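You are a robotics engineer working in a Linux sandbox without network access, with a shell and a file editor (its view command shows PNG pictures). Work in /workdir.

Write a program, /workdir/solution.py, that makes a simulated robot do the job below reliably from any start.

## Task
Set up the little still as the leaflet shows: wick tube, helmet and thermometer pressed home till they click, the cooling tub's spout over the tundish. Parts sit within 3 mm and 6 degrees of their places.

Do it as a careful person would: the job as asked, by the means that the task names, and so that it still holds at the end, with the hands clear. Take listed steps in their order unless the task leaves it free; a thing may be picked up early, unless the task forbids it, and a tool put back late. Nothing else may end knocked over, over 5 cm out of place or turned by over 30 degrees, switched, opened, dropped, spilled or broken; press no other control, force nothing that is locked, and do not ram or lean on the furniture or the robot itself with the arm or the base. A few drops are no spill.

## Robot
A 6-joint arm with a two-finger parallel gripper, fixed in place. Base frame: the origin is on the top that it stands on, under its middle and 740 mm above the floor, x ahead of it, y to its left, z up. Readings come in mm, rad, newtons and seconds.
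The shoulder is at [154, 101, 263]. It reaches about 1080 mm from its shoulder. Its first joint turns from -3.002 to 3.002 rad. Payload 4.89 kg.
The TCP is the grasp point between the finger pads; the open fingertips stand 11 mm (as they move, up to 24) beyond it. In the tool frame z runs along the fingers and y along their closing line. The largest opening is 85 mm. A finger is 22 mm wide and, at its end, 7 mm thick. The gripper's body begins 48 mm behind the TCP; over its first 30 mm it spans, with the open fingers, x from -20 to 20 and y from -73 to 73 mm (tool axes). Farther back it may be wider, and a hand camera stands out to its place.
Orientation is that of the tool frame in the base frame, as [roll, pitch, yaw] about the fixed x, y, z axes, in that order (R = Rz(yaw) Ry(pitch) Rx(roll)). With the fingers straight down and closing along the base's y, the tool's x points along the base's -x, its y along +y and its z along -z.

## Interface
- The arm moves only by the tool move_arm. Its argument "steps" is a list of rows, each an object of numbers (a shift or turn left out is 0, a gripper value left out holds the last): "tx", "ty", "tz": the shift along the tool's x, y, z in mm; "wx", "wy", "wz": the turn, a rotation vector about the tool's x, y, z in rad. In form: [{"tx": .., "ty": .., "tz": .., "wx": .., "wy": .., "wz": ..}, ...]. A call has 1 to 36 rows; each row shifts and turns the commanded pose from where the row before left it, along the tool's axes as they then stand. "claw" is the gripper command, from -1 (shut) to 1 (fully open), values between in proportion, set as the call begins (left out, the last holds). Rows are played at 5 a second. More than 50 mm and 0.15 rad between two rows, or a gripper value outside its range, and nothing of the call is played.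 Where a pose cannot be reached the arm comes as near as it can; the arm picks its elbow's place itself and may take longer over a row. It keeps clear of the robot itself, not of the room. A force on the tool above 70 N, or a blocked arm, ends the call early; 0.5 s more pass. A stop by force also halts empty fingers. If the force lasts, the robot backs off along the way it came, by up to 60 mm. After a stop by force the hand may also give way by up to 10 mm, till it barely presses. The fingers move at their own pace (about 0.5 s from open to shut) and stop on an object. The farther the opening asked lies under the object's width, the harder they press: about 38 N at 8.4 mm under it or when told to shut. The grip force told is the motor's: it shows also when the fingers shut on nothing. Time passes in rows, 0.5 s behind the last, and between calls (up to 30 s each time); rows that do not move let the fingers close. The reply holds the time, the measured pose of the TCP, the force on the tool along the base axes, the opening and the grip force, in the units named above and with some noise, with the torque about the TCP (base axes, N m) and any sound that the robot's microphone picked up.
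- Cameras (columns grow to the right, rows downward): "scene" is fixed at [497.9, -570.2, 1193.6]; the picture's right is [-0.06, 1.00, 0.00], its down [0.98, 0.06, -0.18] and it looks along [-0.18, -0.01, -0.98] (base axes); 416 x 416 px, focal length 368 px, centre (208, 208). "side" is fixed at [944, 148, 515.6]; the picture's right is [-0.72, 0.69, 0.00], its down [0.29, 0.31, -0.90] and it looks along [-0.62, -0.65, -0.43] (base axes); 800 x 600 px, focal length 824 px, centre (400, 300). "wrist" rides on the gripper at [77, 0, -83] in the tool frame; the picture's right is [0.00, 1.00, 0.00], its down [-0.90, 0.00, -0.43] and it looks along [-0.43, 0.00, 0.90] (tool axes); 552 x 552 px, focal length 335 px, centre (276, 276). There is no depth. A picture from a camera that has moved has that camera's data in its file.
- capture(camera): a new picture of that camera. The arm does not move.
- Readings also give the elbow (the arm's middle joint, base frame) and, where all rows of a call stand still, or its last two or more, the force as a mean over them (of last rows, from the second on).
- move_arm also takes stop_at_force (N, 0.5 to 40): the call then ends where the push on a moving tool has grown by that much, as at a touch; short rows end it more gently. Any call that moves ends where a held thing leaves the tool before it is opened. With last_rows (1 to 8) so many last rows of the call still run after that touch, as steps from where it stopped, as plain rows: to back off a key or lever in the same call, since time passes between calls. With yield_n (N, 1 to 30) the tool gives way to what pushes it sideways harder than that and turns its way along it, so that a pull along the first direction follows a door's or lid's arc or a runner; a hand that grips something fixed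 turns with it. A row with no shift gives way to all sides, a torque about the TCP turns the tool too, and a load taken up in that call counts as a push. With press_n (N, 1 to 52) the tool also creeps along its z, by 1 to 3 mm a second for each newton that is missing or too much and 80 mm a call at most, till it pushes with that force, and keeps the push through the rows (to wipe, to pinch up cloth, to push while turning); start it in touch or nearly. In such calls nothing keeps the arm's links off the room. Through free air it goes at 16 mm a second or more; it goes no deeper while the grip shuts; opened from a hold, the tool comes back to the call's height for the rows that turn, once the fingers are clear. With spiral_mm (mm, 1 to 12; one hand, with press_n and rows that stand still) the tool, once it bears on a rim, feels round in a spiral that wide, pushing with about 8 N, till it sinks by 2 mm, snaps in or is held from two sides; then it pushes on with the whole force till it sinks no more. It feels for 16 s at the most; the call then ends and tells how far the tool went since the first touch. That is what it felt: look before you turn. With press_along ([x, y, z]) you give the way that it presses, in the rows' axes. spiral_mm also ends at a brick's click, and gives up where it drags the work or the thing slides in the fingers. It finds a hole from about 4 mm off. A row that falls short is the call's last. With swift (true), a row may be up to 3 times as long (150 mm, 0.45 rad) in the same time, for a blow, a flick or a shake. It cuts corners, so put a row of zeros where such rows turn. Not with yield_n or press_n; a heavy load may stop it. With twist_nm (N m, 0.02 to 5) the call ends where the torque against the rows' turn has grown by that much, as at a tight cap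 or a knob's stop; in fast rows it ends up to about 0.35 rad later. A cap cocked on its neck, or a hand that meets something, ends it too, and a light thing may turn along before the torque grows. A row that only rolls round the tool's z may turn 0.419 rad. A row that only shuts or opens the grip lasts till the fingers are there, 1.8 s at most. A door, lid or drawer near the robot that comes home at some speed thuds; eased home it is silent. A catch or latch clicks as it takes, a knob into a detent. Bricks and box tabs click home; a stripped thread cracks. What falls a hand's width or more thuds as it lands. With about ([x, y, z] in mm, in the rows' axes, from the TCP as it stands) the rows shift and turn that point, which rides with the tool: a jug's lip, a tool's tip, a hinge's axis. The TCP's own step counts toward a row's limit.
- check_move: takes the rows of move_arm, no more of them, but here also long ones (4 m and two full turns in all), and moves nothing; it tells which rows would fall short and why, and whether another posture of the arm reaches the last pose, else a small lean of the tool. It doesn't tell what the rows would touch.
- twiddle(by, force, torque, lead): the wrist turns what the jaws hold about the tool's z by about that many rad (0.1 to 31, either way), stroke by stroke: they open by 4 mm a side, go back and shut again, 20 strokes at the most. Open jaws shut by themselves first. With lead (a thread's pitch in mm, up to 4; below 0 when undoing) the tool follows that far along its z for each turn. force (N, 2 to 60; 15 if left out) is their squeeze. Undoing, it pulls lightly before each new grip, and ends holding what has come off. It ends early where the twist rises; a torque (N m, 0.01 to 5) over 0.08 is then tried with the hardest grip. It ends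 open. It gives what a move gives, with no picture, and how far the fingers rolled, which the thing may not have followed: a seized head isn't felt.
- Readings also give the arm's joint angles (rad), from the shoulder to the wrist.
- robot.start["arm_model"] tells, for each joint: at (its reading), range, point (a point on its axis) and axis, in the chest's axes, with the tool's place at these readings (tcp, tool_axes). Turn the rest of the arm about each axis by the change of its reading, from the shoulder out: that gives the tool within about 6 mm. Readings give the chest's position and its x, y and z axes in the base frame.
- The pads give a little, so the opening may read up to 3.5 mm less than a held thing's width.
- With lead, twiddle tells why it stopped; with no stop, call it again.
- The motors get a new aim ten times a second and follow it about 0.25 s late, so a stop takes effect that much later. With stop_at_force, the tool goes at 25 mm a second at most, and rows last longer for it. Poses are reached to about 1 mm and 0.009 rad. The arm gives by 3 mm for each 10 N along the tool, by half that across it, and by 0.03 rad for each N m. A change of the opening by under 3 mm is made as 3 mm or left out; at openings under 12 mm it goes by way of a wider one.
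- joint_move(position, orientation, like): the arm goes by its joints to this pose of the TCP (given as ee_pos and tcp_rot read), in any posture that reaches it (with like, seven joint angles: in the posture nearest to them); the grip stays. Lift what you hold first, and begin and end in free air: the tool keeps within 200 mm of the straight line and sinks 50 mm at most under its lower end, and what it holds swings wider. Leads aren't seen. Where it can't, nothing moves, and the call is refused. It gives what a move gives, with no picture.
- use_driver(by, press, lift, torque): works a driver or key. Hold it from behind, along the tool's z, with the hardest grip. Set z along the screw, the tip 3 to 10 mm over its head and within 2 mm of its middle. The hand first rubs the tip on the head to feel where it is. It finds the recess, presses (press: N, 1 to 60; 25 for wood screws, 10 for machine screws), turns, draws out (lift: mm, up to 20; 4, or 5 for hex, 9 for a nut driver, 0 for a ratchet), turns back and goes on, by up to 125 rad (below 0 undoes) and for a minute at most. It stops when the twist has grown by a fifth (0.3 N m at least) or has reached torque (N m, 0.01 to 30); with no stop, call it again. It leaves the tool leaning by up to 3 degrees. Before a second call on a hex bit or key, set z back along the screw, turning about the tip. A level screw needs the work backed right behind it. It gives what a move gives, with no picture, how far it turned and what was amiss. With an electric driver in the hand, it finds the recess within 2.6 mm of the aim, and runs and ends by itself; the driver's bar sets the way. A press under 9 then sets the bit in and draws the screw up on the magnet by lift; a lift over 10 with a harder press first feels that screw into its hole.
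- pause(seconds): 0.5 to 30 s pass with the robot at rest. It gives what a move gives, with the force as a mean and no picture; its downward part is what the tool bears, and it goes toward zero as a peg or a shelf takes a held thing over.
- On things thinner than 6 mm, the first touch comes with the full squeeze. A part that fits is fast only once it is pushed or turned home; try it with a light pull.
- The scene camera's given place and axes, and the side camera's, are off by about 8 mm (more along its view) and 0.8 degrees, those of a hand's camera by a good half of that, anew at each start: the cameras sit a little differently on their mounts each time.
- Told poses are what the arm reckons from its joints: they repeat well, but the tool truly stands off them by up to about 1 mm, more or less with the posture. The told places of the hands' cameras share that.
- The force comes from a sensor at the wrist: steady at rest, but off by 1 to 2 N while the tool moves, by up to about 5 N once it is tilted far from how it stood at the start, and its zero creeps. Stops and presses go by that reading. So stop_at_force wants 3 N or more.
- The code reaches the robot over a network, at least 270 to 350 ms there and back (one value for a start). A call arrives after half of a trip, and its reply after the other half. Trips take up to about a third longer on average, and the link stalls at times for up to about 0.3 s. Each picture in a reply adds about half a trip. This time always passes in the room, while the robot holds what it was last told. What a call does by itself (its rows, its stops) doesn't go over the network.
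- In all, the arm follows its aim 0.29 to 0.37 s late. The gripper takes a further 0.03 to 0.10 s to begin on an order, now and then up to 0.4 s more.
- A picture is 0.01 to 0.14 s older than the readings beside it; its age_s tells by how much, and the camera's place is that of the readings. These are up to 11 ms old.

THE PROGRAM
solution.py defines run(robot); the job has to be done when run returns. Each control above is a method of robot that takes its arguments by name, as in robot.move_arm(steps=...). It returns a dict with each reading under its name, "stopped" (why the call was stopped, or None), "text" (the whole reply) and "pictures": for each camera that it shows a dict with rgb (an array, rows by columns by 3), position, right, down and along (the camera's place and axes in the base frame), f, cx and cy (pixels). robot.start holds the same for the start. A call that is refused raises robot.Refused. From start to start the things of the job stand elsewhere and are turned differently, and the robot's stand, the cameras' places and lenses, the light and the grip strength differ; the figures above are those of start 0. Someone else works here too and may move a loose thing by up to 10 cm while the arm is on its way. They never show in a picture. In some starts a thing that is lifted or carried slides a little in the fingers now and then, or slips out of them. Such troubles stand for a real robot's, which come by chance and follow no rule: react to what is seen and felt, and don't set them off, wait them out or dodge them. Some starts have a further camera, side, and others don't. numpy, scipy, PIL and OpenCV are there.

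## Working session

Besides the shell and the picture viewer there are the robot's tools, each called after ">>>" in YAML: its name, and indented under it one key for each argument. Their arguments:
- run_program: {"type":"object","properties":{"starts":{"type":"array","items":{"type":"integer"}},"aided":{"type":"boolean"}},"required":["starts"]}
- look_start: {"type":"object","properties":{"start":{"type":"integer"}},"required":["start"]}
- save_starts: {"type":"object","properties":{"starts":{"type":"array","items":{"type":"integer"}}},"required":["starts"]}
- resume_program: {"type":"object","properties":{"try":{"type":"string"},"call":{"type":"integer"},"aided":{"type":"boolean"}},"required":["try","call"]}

Start 0 reads:
time: 0.0
ee_pos: [542.8, -266.6, 382.6]
tcp_rot: [3.142, 0.0, 3.141]
wrist_force: [0.0, 0.0, 0.0]
torque: [0.0, 0.0, 0.0]
gripper_width: 85.1
grip_force: 0.0
joint angles: [-0.749, 0.115, 0.0, 1.611, 1.726, 1.571, -0.747]
elbow: [100.1, -27.9, 684.9]
chest position: [-0.7, -0.3, 262.9]
chest axes: [[1.0, 0.0012, 0.0], [-0.0012, 1.0, 0.0], [0.0, 0.0, 1.0]]
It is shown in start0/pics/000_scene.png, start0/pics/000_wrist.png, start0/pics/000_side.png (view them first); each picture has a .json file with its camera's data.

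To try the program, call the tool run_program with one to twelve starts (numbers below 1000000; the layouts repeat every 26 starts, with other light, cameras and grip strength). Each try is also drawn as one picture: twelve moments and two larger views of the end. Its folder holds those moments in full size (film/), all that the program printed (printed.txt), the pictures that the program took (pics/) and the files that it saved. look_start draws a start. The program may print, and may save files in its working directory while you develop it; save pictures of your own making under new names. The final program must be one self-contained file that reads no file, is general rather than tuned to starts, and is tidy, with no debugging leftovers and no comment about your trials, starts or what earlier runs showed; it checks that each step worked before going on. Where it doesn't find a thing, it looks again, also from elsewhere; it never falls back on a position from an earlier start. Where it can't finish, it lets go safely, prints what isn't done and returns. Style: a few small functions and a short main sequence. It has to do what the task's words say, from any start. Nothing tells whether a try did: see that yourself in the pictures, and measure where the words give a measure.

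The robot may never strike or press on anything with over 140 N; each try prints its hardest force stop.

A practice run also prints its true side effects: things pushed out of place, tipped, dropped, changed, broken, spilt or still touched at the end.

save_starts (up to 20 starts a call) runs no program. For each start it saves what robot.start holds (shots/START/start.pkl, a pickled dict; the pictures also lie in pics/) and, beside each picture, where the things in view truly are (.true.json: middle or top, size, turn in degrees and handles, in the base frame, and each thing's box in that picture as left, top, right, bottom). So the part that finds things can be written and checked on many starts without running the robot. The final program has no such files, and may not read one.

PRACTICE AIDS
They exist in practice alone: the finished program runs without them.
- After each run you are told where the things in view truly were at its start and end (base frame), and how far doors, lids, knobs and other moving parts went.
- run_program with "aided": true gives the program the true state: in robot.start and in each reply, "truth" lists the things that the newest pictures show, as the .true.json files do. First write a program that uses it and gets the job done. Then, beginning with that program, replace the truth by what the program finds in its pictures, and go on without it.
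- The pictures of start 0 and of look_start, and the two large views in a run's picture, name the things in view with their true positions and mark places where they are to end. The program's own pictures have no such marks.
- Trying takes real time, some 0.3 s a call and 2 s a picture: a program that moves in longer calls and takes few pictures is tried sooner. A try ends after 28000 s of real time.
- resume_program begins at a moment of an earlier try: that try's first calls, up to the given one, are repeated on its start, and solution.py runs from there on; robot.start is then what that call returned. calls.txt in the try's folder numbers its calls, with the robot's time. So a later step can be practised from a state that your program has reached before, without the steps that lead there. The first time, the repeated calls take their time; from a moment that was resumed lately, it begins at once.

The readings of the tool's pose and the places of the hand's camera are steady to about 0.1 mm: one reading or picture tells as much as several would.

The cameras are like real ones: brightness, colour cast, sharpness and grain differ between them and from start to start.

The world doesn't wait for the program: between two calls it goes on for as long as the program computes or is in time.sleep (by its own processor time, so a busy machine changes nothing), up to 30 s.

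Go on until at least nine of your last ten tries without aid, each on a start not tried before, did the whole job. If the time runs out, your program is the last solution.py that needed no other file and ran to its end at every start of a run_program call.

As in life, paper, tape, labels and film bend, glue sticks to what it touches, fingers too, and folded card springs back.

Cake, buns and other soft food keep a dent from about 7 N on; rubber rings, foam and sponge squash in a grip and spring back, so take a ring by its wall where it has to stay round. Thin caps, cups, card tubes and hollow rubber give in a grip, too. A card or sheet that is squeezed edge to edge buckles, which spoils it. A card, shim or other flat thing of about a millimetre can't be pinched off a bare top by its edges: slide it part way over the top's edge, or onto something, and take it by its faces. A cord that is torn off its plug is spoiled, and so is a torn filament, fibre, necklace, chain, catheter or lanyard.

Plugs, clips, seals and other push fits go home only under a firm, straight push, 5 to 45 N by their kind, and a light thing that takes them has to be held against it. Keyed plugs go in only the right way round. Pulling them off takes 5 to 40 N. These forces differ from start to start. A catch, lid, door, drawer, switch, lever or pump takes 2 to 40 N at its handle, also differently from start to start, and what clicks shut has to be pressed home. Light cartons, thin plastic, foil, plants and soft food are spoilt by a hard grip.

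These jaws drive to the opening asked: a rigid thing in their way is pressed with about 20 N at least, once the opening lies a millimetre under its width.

```bash
cd /workdir; ls -laR . | head -50; for f in start0/pics/*.json; do echo $f; cat $f; echo; done; nproc; free -g; python3 -c "import cv2, scipy, numpy; print(cv2.__version__, scipy.__version__, numpy.__version__)"
```

```text
.:
total 16
drwxr-xr-x  4 agent agent 4096 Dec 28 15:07 .
drwxr-xr-x 22 root  root  4096 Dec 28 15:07 ..
drwxr-xr-x  2 agent agent 4096 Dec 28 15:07 pics
drwxr-xr-x  3 agent agent 4096 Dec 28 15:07 start0

./pics:
total 8
drwxr-xr-x 2 agent agent 4096 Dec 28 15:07 .
drwxr-xr-x 4 agent agent 4096 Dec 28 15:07 ..

./start0:
total 12
drwxr-xr-x 3 agent agent 4096 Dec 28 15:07 .
drwxr-xr-x 4 agent agent 4096 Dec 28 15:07 ..
drwxr-xr-x 2 agent agent 4096 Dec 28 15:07 pics

./start0/pics:
total 1384
drwxr-xr-x 2 agent agent   4096 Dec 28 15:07 .
drwxr-xr-x 3 agent agent   4096 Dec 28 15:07 ..
-rw-r--r-- 1 agent agent    195 Jan  1  1970 000_scene.json
-rw-r--r-- 1 agent agent 285210 Jan  1  1970 000_scene.png
-rw-r--r-- 1 agent agent    193 Jan  1  1970 000_side.json
-rw-r--r-- 1 agent agent 650455 Jan  1  1970 000_side.png
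-rw-r--r-- 1 agent agent    192 Jan  1  1970 000_wrist.json
-rw-r--r-- 1 agent agent 458544 Jan  1  1970 000_wrist.png
start0/pics/000_scene.json
{"position": [497.9, -570.2, 1193.6], "right": [-0.058, 0.9983, 0.0], "down": [0.982, 0.0571, -0.1801], "along": [-0.1798, -0.0105, -0.9837], "f": 367.5, "cx": 208.0, "cy": 208.0, "age_s": 0.031}
start0/pics/000_side.json
{"position": [944.0, 148.0, 515.6], "right": [-0.723, 0.6908, 0.0], "down": [0.2942, 0.3079, -0.9048], "along": [-0.625, -0.6542, -0.4259], "f": 824.2, "cx": 400.0, "cy": 300.0, "age_s": 0.028}
start0/pics/000_wrist.json
{"position": [465.6, -266.3, 466.0], "right": [0.0004, 1.0, 0.0008], "down": [0.9029, -0.0007, 0.4297], "along": [0.4297, 0.0005, -0.9029], "f": 334.9, "cx": 276.0, "cy": 276.0, "age_s": 0.03}
2
               total        used        free      shared  buff/cache   available
Mem:               3           0           3           0           0           3
Swap:              0           0           0
4.12.0 1.16.1 2.3.5
```

View /workdir/start0/pics/000_scene.png

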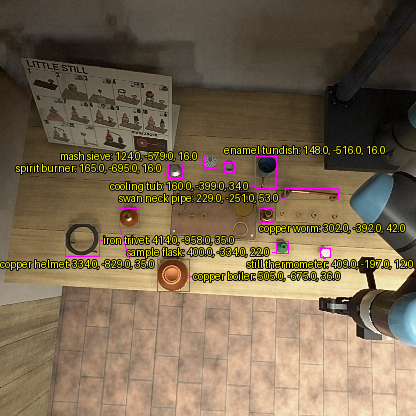

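View /workdir/start0/pics/000_wrist.png

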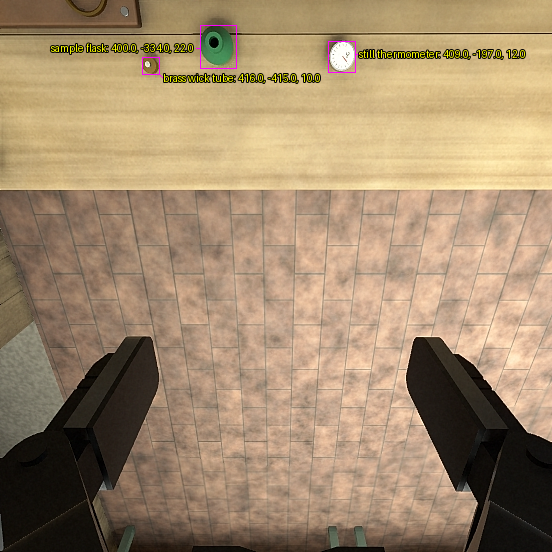

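View /workdir/start0/pics/000_side.png

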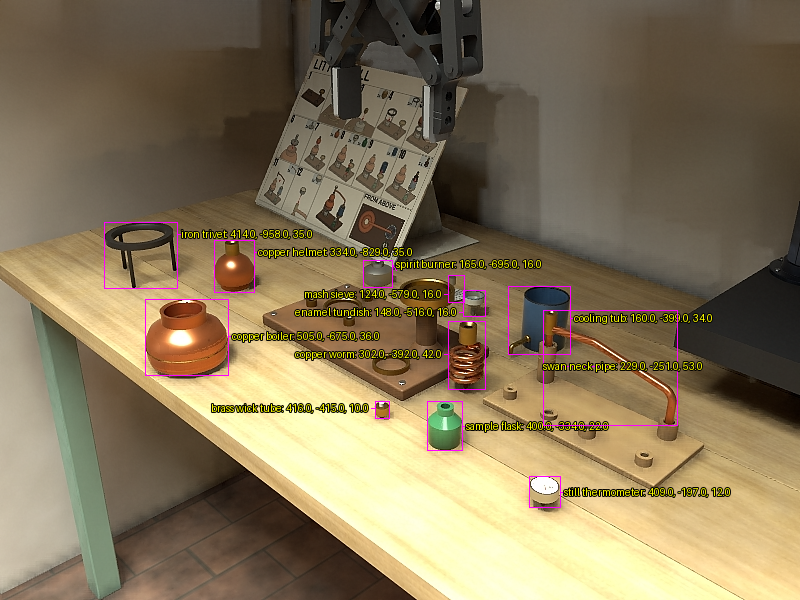

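>>> save_starts:
  starts: [0,1,2,3,4,5,6,7,8,9,10,11,12,13,14,15,16,17,18,19]

```text
shots/0: start.pkl, pics/000_scene.true.json, pics/000_wrist.true.json, pics/000_side.true.json
shots/1: start.pkl, pics/000_scene.true.json, pics/000_wrist.true.json, pics/000_side.true.json
shots/2: start.pkl, pics/000_scene.true.json, pics/000_wrist.true.json, pics/000_side.true.json
shots/3: start.pkl, pics/000_scene.true.json, pics/000_wrist.true.json, pics/000_side.true.json
shots/4: start.pkl, pics/000_scene.true.json, pics/000_wrist.true.json, pics/000_side.true.json
shots/5: start.pkl, pics/000_scene.true.json, pics/000_wrist.true.json, pics/000_side.true.json
shots/6: start.pkl, pics/000_scene.true.json, pics/000_wrist.true.json, pics/000_side.true.json
shots/7: start.pkl, pics/000_scene.true.json, pics/000_wrist.true.json, pics/000_side.true.json
shots/8: start.pkl, pics/000_scene.true.json, pics/000_wrist.true.json, pics/000_side.true.json
shots/9: start.pkl, pics/000_scene.true.json, pics/000_wrist.true.json, pics/000_side.true.json
shots/10: start.pkl, pics/000_scene.true.json, pics/000_wrist.true.json, pics/000_side.true.json
shots/11: start.pkl, pics/000_scene.true.json, pics/000_wrist.true.json, pics/000_side.true.json
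shots/12: start.pkl, pics/000_scene.true.json, pics/000_wrist.true.json, pics/000_side.true.json
shots/13: start.pkl, pics/000_scene.true.json, pics/000_wrist.true.json, pics/000_side.true.json
shots/14: start.pkl, pics/000_scene.true.json, pics/000_wrist.true.json, pics/000_side.true.json
shots/15: start.pkl, pics/000_scene.true.json, pics/000_wrist.true.json, pics/000_side.true.json
shots/16: start.pkl, pics/000_scene.true.json, pics/000_wrist.true.json, pics/000_side.true.json
shots/17: start.pkl, pics/000_scene.true.json, pics/000_wrist.true.json, pics/000_side.true.json
shots/18: start.pkl, pics/000_scene.true.json, pics/000_wrist.true.json, pics/000_side.true.json
shots/19: start.pkl, pics/000_scene.true.json, pics/000_wrist.true.json, pics/000_side.true.json
```

```bash
cd /workdir; ls -R shots | head -40; ls pics | head
```

```text
shots:
0
1
10
11
12
13
14
15
16
17
18
19
2
3
4
5
6
7
8
9

shots/0:
pics
start.pkl

shots/0/pics:
000_scene.json
000_scene.png
000_scene.true.json
000_side.json
000_side.png
000_side.true.json
000_wrist.json
000_wrist.png
000_wrist.true.json

shots/1:
pics
start.pkl
```

>>> save_starts:
  starts: [20,21,22,23,24,25,26,27,28,29,30,31,32,33,34,35,36,37,38,39]

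```text
shots/20: start.pkl, pics/000_scene.true.json, pics/000_wrist.true.json, pics/000_side.true.json
shots/21: start.pkl, pics/000_scene.true.json, pics/000_wrist.true.json, pics/000_side.true.json
shots/22: start.pkl, pics/000_scene.true.json, pics/000_wrist.true.json, pics/000_side.true.json
shots/23: start.pkl, pics/000_scene.true.json, pics/000_wrist.true.json, pics/000_side.true.json
shots/24: start.pkl, pics/000_scene.true.json, pics/000_wrist.true.json, pics/000_side.true.json
shots/25: start.pkl, pics/000_scene.true.json, pics/000_wrist.true.json, pics/000_side.true.json
shots/26: start.pkl, pics/000_scene.true.json, pics/000_wrist.true.json, pics/000_side.true.json
shots/27: start.pkl, pics/000_scene.true.json, pics/000_wrist.true.json, pics/000_side.true.json
shots/28: start.pkl, pics/000_scene.true.json, pics/000_wrist.true.json, pics/000_side.true.json
shots/29: start.pkl, pics/000_scene.true.json, pics/000_wrist.true.json, pics/000_side.true.json
shots/30: start.pkl, pics/000_scene.true.json, pics/000_wrist.true.json, pics/000_side.true.json
shots/31: start.pkl, pics/000_scene.true.json, pics/000_wrist.true.json, pics/000_side.true.json
shots/32: start.pkl, pics/000_scene.true.json, pics/000_wrist.true.json, pics/000_side.true.json
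shots/33: start.pkl, pics/000_scene.true.json, pics/000_wrist.true.json, pics/000_side.true.json
shots/34: start.pkl, pics/000_scene.true.json, pics/000_wrist.true.json, pics/000_side.true.json
shots/35: start.pkl, pics/000_scene.true.json, pics/000_wrist.true.json, pics/000_side.true.json
shots/36: start.pkl, pics/000_scene.true.json, pics/000_wrist.true.json, pics/000_side.true.json
shots/37: start.pkl, pics/000_scene.true.json, pics/000_wrist.true.json, pics/000_side.true.json
shots/38: start.pkl, pics/000_scene.true.json, pics/000_wrist.true.json, pics/000_side.true.json
shots/39: start.pkl, pics/000_scene.true.json, pics/000_wrist.true.json, pics/000_side.true.json
```

```bash
cd /workdir; cat shots/0/pics/000_scene.true.json; echo; cat shots/0/pics/000_side.true.json; echo; python3 -c "
import pickle
d=pickle.load(open('shots/0/start.pkl','rb'))
for k,v in d.items():
    if k!='pictures': print(k,':',v)
    else:
        for c,p in v.items(): print(c,{a:(b if a!='rgb' else b.shape) for a,b in p.items()})
"; pip list 2>/dev/null; which gcc g++ cc
```

```text
{"time_s": 0.0, "things": [{"name": "spirit burner", "centre": [165.0, -695.0, 16.0], "size": [44.0, 44.0, 31.0], "yaw": -86.0, "tilt": 0, "foot_top_z": [0.0, 31.0], "box": [168, 163, 182, 178]}, {"name": "iron trivet", "centre": [414.0, -958.0, 35.0], "size": [100.0, 98.0, 70.0], "yaw": 72.0, "tilt": 0, "foot_top_z": [0.0, 70.0], "box": [65, 223, 99, 256]}, {"name": "copper boiler", "centre": [505.0, -675.0, 36.0], "size": [98.0, 98.0, 72.0], "yaw": 0.0, "tilt": 0, "foot_top_z": [0.0, 72.0], "box": [157, 259, 189, 291]}, {"name": "mash sieve", "centre": [124.0, -579.0, 16.0], "size": [44.0, 44.0, 31.0], "yaw": -174.0, "tilt": 0, "foot_top_z": [0.0, 31.0], "box": [204, 155, 217, 168]}, {"name": "sample flask",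 "centre": [400.0, -334.0, 22.0], "size": [36.0, 36.0, 44.0], "yaw": 27.0, "tilt": 0, "foot_top_z": [0.0, 44.0], "box": [276, 241, 288, 253]}, {"name": "enamel tundish", "centre": [148.0, -516.0, 16.0], "size": [30.0, 30.0, 31.0], "yaw": -56.0, "tilt": 0, "foot_top_z": [0.0, 31.0], "box": [224, 162, 234, 172]}, {"name": "cooling tub", "centre": [160.0, -399.0, 34.0], "size": [58.0, 92.0, 68.0], "yaw": 84.0, "tilt": 0, "foot_top_z": [0.0, 68.0], "box": [255, 156, 276, 188]}, {"name": "copper worm", "centre": [302.0, -392.0, 42.0], "size": [42.0, 42.0, 84.0], "yaw": 174.0, "tilt": 0, "foot_top_z": [0.0, 84.0], "box": [259, 208, 273, 222]}, {"name": "swan neck pipe", "centre": [229.0, -251.0, 53.0], "size": [174.0, 15.0, 89.0], "yaw": 90.0, "tilt": 0, "foot_top_z": [8.0, 97.0], "box": [285, 188, 338, 199]}, {"name": "brass wick tube", "centre": [416.0, -415.0, 10.0], "size": [16.0, 16.0, 19.0], "yaw": -153.0, "tilt": 0, "foot_top_z": [0.0, 19.0]}, {"name": "copper helmet", "centre": [334.0, -829.0, 35.0], "size": [59.0, 59.0, 70.0], "yaw": -73.0, "tilt": 0, "foot_top_z": [0.0, 70.0], "box": [119, 208, 139, 227]}, {"name": "still thermometer", "centre": [409.0, -197.0, 12.0], "size": [28.0, 28.0, 24.0], "yaw": -168.0, "tilt": 0, "foot_top_z": [0.0, 24.0], "box": [320, 248, 330, 257]}]}
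{"time_s": 0.0, "things": [{"name": "spirit burner", "centre": [165.0, -695.0, 16.0], "size": [44.0, 44.0, 31.0], "yaw": -86.0, "tilt": 0, "foot_top_z": [0.0, 31.0], "box": [363, 260, 392, 287]}, {"name": "iron trivet", "centre": [414.0, -958.0, 35.0], "size": [100.0, 98.0, 70.0], "yaw": 72.0, "tilt": 0, "foot_top_z": [0.0, 70.0], "box": [104, 222, 177, 288]}, {"name": "copper boiler", "centre": [505.0, -675.0, 36.0], "size": [98.0, 98.0, 72.0], "yaw": 0.0, "tilt": 0, "foot_top_z": [0.0, 72.0], "box": [145, 299, 228, 375]}, {"name": "mash sieve", "centre": [124.0, -579.0, 16.0], "size": [44.0, 44.0, 31.0], "yaw": -174.0, "tilt": 0, "foot_top_z": [0.0, 31.0], "box": [448, 275, 464, 302]}, {"name": "sample flask", "centre": [400.0, -334.0, 22.0], "size": [36.0, 36.0, 44.0], "yaw": 27.0, "tilt": 0, "foot_top_z": [0.0, 44.0], "box": [427, 401, 462, 450]}, {"name": "enamel tundish", "centre": [148.0, -516.0, 16.0], "size": [30.0, 30.0, 31.0], "yaw": -56.0, "tilt": 0, "foot_top_z": [0.0, 31.0], "box": [463, 290, 485, 316]}, {"name": "cooling tub", "centre": [160.0, -399.0, 34.0], "size": [58.0, 92.0, 68.0], "yaw": 84.0, "tilt": 0, "foot_top_z": [0.0, 68.0], "box": [508, 286, 570, 354]}, {"name": "copper worm", "centre": [302.0, -392.0, 42.0], "size": [42.0, 42.0, 84.0], "yaw": 174.0, "tilt": 0, "foot_top_z": [0.0, 84.0], "box": [448, 321, 485, 389]}, {"name": "swan neck pipe", "centre": [229.0, -251.0, 53.0], "size": [174.0, 15.0, 89.0], "yaw": 90.0, "tilt": 0, "foot_top_z": [8.0, 97.0], "box": [543, 310, 677, 425]}, {"name": "brass wick tube", "centre": [416.0, -415.0, 10.0], "size": [16.0, 16.0, 19.0], "yaw": -153.0, "tilt": 0, "foot_top_z": [0.0, 19.0], "box": [375, 401, 389, 418]}, {"name": "copper helmet", "centre": [334.0, -829.0, 35.0], "size": [59.0, 59.0, 70.0], "yaw":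 -73.0, "tilt": 0, "foot_top_z": [0.0, 70.0], "box": [214, 240, 254, 292]}, {"name": "still thermometer", "centre": [409.0, -197.0, 12.0], "size": [28.0, 28.0, 24.0], "yaw": -168.0, "tilt": 0, "foot_top_z": [0.0, 24.0], "box": [529, 476, 560, 507]}]}
stopped : None
text : time: 0.0
ee_pos: [542.8, -266.6, 382.6]
tcp_rot: [3.142, 0.0, 3.141]
wrist_force: [0.0, 0.0, 0.0]
torque: [0.0, 0.0, 0.0]
gripper_width: 85.1
grip_force: 0.0
joint angles: [-0.749, 0.115, 0.0, 1.611, 1.726, 1.571, -0.747]
elbow: [100.1, -27.9, 684.9]
chest position: [-0.7, -0.3, 262.9]
chest axes: [[1.0, 0.0012, 0.0], [-0.0012, 1.0, 0.0], [0.0, 0.0, 1.0]]
time : 0.0
ee_pos : [542.8, -266.6, 382.6]
tcp_rot : [3.142, 0.0, 3.141]
wrist_force : [0.0, 0.0, 0.0]
torque : [0.0, 0.0, 0.0]
gripper_width : 85.1
grip_force : 0.0
joint angles : [-0.749, 0.115, 0.0, 1.611, 1.726, 1.571, -0.747]
elbow : [100.1, -27.9, 684.9]
chest position : [-0.7, -0.3, 262.9]
chest axes : [[1.0, 0.0012, 0.0], [-0.0012, 1.0, 0.0], [0.0, 0.0, 1.0]]
scene {'position': array([ 497.9, -570.2, 1193.6]), 'right': array([-0.058 ,  0.9983,  0.    ]), 'down': array([ 0.982 ,  0.0571, -0.1801]), 'along': array([-0.1798, -0.0105, -0.9837]), 'f': 367.5, 'cx': 208.0, 'cy': 208.0, 'age_s': 0.031, 'rgb': (416, 416, 3)}
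wrist {'position': array([ 465.6, -266.3,  466. ]), 'right': array([4.e-04, 1.e+00, 8.e-04]), 'down': array([ 9.029e-01, -7.000e-04,  4.297e-01]), 'along': array([ 4.297e-01,  5.000e-04, -9.029e-01]), 'f': 334.9, 'cx': 276.0, 'cy': 276.0, 'age_s': 0.03, 'rgb': (552, 552, 3)}
side {'position': array([944. , 148. , 515.6]), 'right': array([-0.723 ,  0.6908,  0.    ]), 'down': array([ 0.2942,  0.3079, -0.9048]), 'along': array([-0.625 , -0.6542, -0.4259]), 'f': 824.2, 'cx': 400.0, 'cy': 300.0, 'age_s': 0.028, 'rgb': (600, 800, 3)}
arm_model : {'at': [-0.74944, 0.11467, 0.0, 1.61129, 1.72561, 1.57045, -0.74787], 'range': [[-2.96706, 2.96706], [-1.65806, 1.95477], [0.0, 0.0], [0.03491, 2.86234], [-1.15192, 4.76475], [-2.96706, 2.96706], [-3.05433, 3.05433]], 'point': [[60.0, 0.0, 0.0], [154.0, 101.0, 0.0], [154.0, 101.0, 0.0], [100.4, -28.0, 422.2], [383.9, -291.8, 361.6], [470.4, -198.8, 361.6], [543.6, -266.9, 261.6]], 'axis': [[0.0, 0.0, 1.0], [0.6812, 0.7321, 0.0], [0.0, 0.0, 0.0], [0.6812, 0.7321, 0.0], [-0.6812, -0.7321, 0.0], [-0.7321, 0.6812, 0.0004], [-0.0001, 0.0005, -1.0]], 'slides': [False, False, False, False, False, False, False], 'tcp': [543.6, -266.8, 119.6], 'tool_axes': [[-1.0, 0.0016, 0.0001], [0.0016, 1.0, 0.0005], [-0.0001, 0.0005, -1.0]]}which: no gcc in (/usr/local/sbin:/usr/local/bin:/usr/sbin:/usr/bin:/sbin:/bin)
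which: no g++ in (/usr/local/sbin:/usr/local/bin:/usr/sbin:/usr/bin:/sbin:/bin)
which: no cc in (/usr/local/sbin:/usr/local/bin:/usr/sbin:/usr/bin:/sbin:/bin)
```

```bash
cd /workdir; mkdir -p dev view; cat > dev/mont.py <<'E'
import pickle, numpy as np, cv2, sys, json
for name,rng in (('a',range(0,12)),('b',range(12,26))):
    ims=[]
    for s in rng:
        d=pickle.load(open(f'shots/{s}/start.pkl','rb'))
        im=d['pictures']['scene']['rgb'].copy()
        cv2.putText(im,str(s),(5,410),0,0.8,(255,255,0),2)
        ims.append(im)
    while len(ims)%4: ims.append(np.zeros_like(ims[0]))
    m=np.vstack([np.hstack(ims[i:i+4]) for i in range(0,len(ims),4)])
    cv2.imwrite(f'view/scenes_{name}.png',m[...,::-1])
for s in range(40):
    d=pickle.load(open(f'shots/{s}/start.pkl','rb'))
    p=d['pictures']
    print(s,d['ee_pos'],d['tcp_rot'],list(p),p['scene']['position'],p['scene']['along'],p['scene']['f'],p['wrist']['f'],p['wrist']['rgb'].shape, d['chest position'])
E
python3 dev/mont.py; python3 -c "
import pkgutil; print([m.name for m in pkgutil.iter_modules() if 'site-packages' in str(m.module_finder) or 'dist-packages' in str(m.module_finder)])"
```

```text
0 [542.8, -266.6, 382.6] [3.142, 0.0, 3.141] ['scene', 'wrist', 'side'] [ 497.9 -570.2 1193.6] [-0.1798 -0.0105 -0.9837] 367.5 334.9 (552, 552, 3) [-0.7, -0.3, 262.9]
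1 [314.8, -346.5, 381.8] [3.142, 0.0, 3.14] ['scene', 'wrist', 'side'] [ 583.5 -718.5 1156.5] [-0.1609  0.1848 -0.9695] 318.6 334.9 (552, 552, 3) [-0.0, 0.8, 263.1]
2 [504.0, -342.7, 362.9] [-3.141, 0.0, -3.141] ['scene', 'wrist', 'side'] [ 610.5 -525.7 1177.7] [-0.1907 -0.0013 -0.9816] 375.0 334.9 (552, 552, 3) [-2.2, 0.9, 263.0]
3 [199.0, -464.1, 311.0] [3.141, 0.0, 3.14] ['scene', 'wrist', 'side'] [ 581.4 -856.9 1133.4] [-0.1885  0.2422 -0.9517] 345.8 334.9 (552, 552, 3) [-0.0, 0.0, 262.9]
4 [150.0, -512.8, 337.7] [3.142, 0.0, 3.14] ['scene', 'wrist', 'side'] [ 698.  -232.6 1164.1] [-0.2232 -0.2286 -0.9476] 366.7 334.9 (552, 552, 3) [0.2, 0.2, 263.0]
5 [95.8, -545.5, 368.1] [-3.142, 0.0, 3.14] ['scene', 'wrist', 'side'] [ 582.8 -318.1 1174.6] [-0.1967 -0.1749 -0.9647] 384.5 334.9 (552, 552, 3) [-0.1, 0.2, 263.0]
6 [335.7, -351.7, 374.0] [-3.141, 0.0, -3.141] ['scene', 'wrist', 'side'] [ 765.3 -232.5 1466.2] [-0.2347 -0.2181 -0.9473] 464.0 334.9 (552, 552, 3) [-0.1, -0.0, 263.2]
7 [180.7, -446.8, 326.1] [3.141, 0.0, 3.14] ['scene', 'wrist', 'side'] [ 781.6 -879.2 1427.9] [-0.2636  0.1943 -0.9449] 484.8 334.9 (552, 552, 3) [-0.0, 0.0, 263.1]
8 [503.8, -386.9, 297.1] [3.141, 0.0, 3.14] ['scene', 'wrist', 'side'] [ 711.3 -448.1 1164.9] [-0.2829  0.065  -0.9569] 341.3 334.9 (552, 552, 3) [-1.1, -0.2, 263.3]
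9 [410.9, -450.6, 379.7] [3.141, 0.0, 3.142] ['scene', 'wrist', 'side'] [ 674.7 -520.5 1199.2] [-0.2382 -0.055  -0.9697] 390.4 334.9 (552, 552, 3) [-1.0, -0.1, 262.9]
10 [382.5, -201.4, 373.6] [-3.142, 0.0, 3.14] ['scene', 'wrist', 'side'] [ 710.6 -764.8 1429.8] [-0.2713  0.1663 -0.948 ] 503.3 334.9 (552, 552, 3) [-0.1, -0.0, 263.2]
11 [59.1, -468.7, 358.0] [3.141, 0.0, 3.14] ['scene', 'wrist', 'side'] [ 583.3 -686.8 1089.9] [-0.202   0.2106 -0.9565] 362.8 334.9 (552, 552, 3) [-0.2, 0.8, 263.2]
12 [166.8, -412.8, 296.1] [-3.141, 0.0, 3.14] ['scene', 'wrist', 'side'] [ 627.8 -470.1 1091. ] [-0.2199 -0.0098 -0.9755] 401.2 334.9 (552, 552, 3) [-0.1, -0.1, 263.1]
13 [193.8, -461.0, 342.9] [3.14, 0.002, 3.138] ['scene', 'wrist', 'side'] [ 765.  -695.8 1430.8] [-0.3415  0.0405 -0.939 ] 535.8 334.9 (552, 552, 3) [-0.0, 0.1, 262.9]
14 [584.7, -212.3, 290.2] [3.14, -0.002, 3.141] ['scene', 'wrist', 'side'] [ 709.  -627.1 1118.5] [-0.23    0.1124 -0.9667] 362.4 334.9 (552, 552, 3) [-1.0, -0.2, 263.1]
15 [57.9, -597.0, 375.9] [-3.141, 0.0, -3.141] ['scene', 'wrist', 'side'] [ 815.1 -787.1 1499.7] [-0.3227  0.1036 -0.9408] 463.0 334.9 (552, 552, 3) [0.1, 0.1, 263.0]
16 [44.3, -587.4, 324.6] [3.14, 0.0, 3.14] ['scene', 'wrist', 'side'] [ 507.5 -482.8 1171.4] [-0.1639 -0.0415 -0.9856] 400.9 334.9 (552, 552, 3) [-0.3, -0.0, 263.0]
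17 [570.7, -241.2, 364.7] [-3.141, 0.0, 3.141] ['scene', 'wrist', 'side'] [ 631.2 -729.  1151.9] [-0.2435  0.1969 -0.9497] 340.0 334.9 (552, 552, 3) [-2.2, 0.7, 263.1]
18 [311.3, -442.0, 374.6] [-3.142, 0.0, 3.14] ['scene', 'wrist', 'side'] [ 770.8 -664.5 1449.1] [-0.2275  0.0981 -0.9688] 472.0 334.9 (552, 552, 3) [0.2, 0.9, 263.1]
19 [449.3, 360.8, 370.5] [-3.141, -0.002, 3.142] ['scene', 'wrist', 'side'] [ -15.2  551.6 1085.3] [ 1.173e-01 -9.000e-04 -9.931e-01] 340.2 334.9 (552, 552, 3) [0.1, 0.1, 262.9]
20 [86.7, -612.9, 387.8] [-3.14, 0.0, 3.14] ['scene', 'wrist', 'side'] [ 673.8 -745.1 1145.7] [-0.2515  0.1447 -0.957 ] 349.2 334.9 (552, 552, 3) [0.1, 0.8, 262.9]
21 [382.3, -457.4, 361.5] [-3.142, 0.0, 3.142] ['scene', 'wrist', 'side'] [ 568.3 -107.5 1514.2] [-0.1077 -0.2284 -0.9676] 433.6 334.9 (552, 552, 3) [-2.1, 0.8, 263.0]
22 [44.4, -508.4, 288.5] [-3.142, 0.0, -3.142] ['scene', 'wrist', 'side'] [ 817.5 -333.9 1494.7] [-0.3153 -0.0688 -0.9465] 553.2 334.9 (552, 552, 3) [-0.1, 0.1, 263.1]
23 [586.9, -206.6, 350.2] [3.142, 0.0, 3.142] ['scene', 'wrist', 'side'] [ 620.5 -579.7 1154.3] [-0.1885  0.0497 -0.9808] 375.0 334.9 (552, 552, 3) [-0.9, -0.0, 263.2]
24 [256.7, -534.4, 307.8] [-3.142, 0.0, 3.141] ['scene', 'wrist', 'side'] [ 626.2 -534.2 1134.5] [-0.1999 -0.0011 -0.9798] 372.4 334.9 (552, 552, 3) [-1.0, -0.5, 263.0]
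25 [272.8, -377.8, 308.7] [-3.142, 0.0, 3.141] ['scene', 'wrist', 'side'] [ 643.  -838.8 1087.8] [-0.2797  0.2141 -0.9359] 348.0 334.9 (552, 552, 3) [0.1, 0.1, 263.0]
26 [219.3, -405.2, 345.3] [3.141, 0.0, 3.141] ['scene', 'wrist', 'side'] [ 722.5 -616.  1141.4] [-0.3407 -0.0096 -0.9401] 412.2 334.9 (552, 552, 3) [0.1, -0.1, 262.9]
27 [156.1, -570.9, 312.9] [3.141, 0.0, 3.14] ['scene', 'wrist', 'side'] [ 645.8 -476.1 1168.2] [-0.194   0.0105 -0.9809] 345.7 334.9 (552, 552, 3) [0.1, 0.9, 263.0]
28 [466.6, -395.9, 371.9] [-3.141, 0.0, 3.142] ['scene', 'wrist', 'side'] [ 666.6 -364.9 1153.8] [-0.2476 -0.1027 -0.9634] 419.3 334.9 (552, 552, 3) [-2.1, 0.8, 262.9]
29 [532.7, -313.5, 366.8] [3.141, 0.0, 3.141] ['scene', 'wrist', 'side'] [ 436.6 -696.6 1184.3] [-0.0554  0.1062 -0.9928] 371.2 334.9 (552, 552, 3) [-0.9, -0.5, 263.0]
30 [376.3, -333.5, 388.9] [-3.14, 0.0, 3.141] ['scene', 'wrist', 'side'] [ 766.  -288.5 1154.9] [-0.3179 -0.1637 -0.9339] 389.5 334.9 (552, 552, 3) [-0.1, -0.1, 263.0]
31 [321.3, -345.5, 292.4] [3.141, -0.002, -3.14] ['scene', 'wrist', 'side'] [ 584.2 -510.4 1190.1] [-0.1447  0.0118 -0.9894] 377.7 334.9 (552, 552, 3) [-0.2, 0.1, 262.9]
32 [72.9, -599.0, 337.3] [3.141, 0.0, 3.14] ['scene', 'wrist', 'side'] [ 769.2 -486.6 1120.7] [-0.3905 -0.0236 -0.9203] 358.4 334.9 (552, 552, 3) [0.0, -0.1, 263.1]
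33 [624.2, 153.4, 307.5] [3.141, 0.0, 3.142] ['scene', 'wrist', 'side'] [ 854.3 -362.  1185.3] [-0.3916 -0.1565 -0.9067] 434.6 334.9 (552, 552, 3) [-0.7, -0.3, 263.0]
34 [268.5, -462.0, 368.5] [-3.141, 0.0, 3.14] ['scene', 'wrist', 'side'] [ 606.1 -440.5 1190.6] [-0.1802  0.0482 -0.9824] 337.4 334.9 (552, 552, 3) [0.0, -0.0, 263.1]
35 [620.1, 209.9, 307.7] [-3.142, 0.0, 3.141] ['scene', 'wrist', 'side'] [ 757.8 -478.9 1294.6] [-0.2862 -0.0844 -0.9544] 425.4 334.9 (552, 552, 3) [-1.0, -0.2, 263.0]
36 [600.8, -186.6, 301.1] [-3.141, 0.0, 3.141] ['scene', 'wrist', 'side'] [ 567.6 -622.  1126. ] [-0.2319  0.0815 -0.9693] 382.0 334.9 (552, 552, 3) [-0.9, -0.1, 262.9]
37 [574.9, -177.6, 296.9] [-3.141, 0.001, 3.142] ['scene', 'wrist', 'side'] [ 609.8 -482.9 1141.3] [-0.1601 -0.0077 -0.9871] 356.1 334.9 (552, 552, 3) [-2.4, 0.5, 263.0]
38 [103.7, -453.6, 359.4] [-3.142, -0.002, 3.141] ['scene', 'wrist', 'side'] [ 605.3 -485.5 1096. ] [-0.2489  0.0075 -0.9685] 383.4 334.9 (552, 552, 3) [-0.2, -0.1, 263.0]
39 [296.3, -407.5, 356.5] [3.142, 0.0, 3.142] ['scene', 'wrist', 'side'] [ 322.4 -873.2 1129.8] [ 0.0097  0.223  -0.9748] 387.2 334.9 (552, 552, 3) [0.1, -0.2, 263.0]
['OpenGL', 'PIL', 'absl', 'etils', 'fsspec', 'glfw', 'importlib_resources', 'mujoco', 'numpy', 'scipy', 'typing_extensions', 'zipp']
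```

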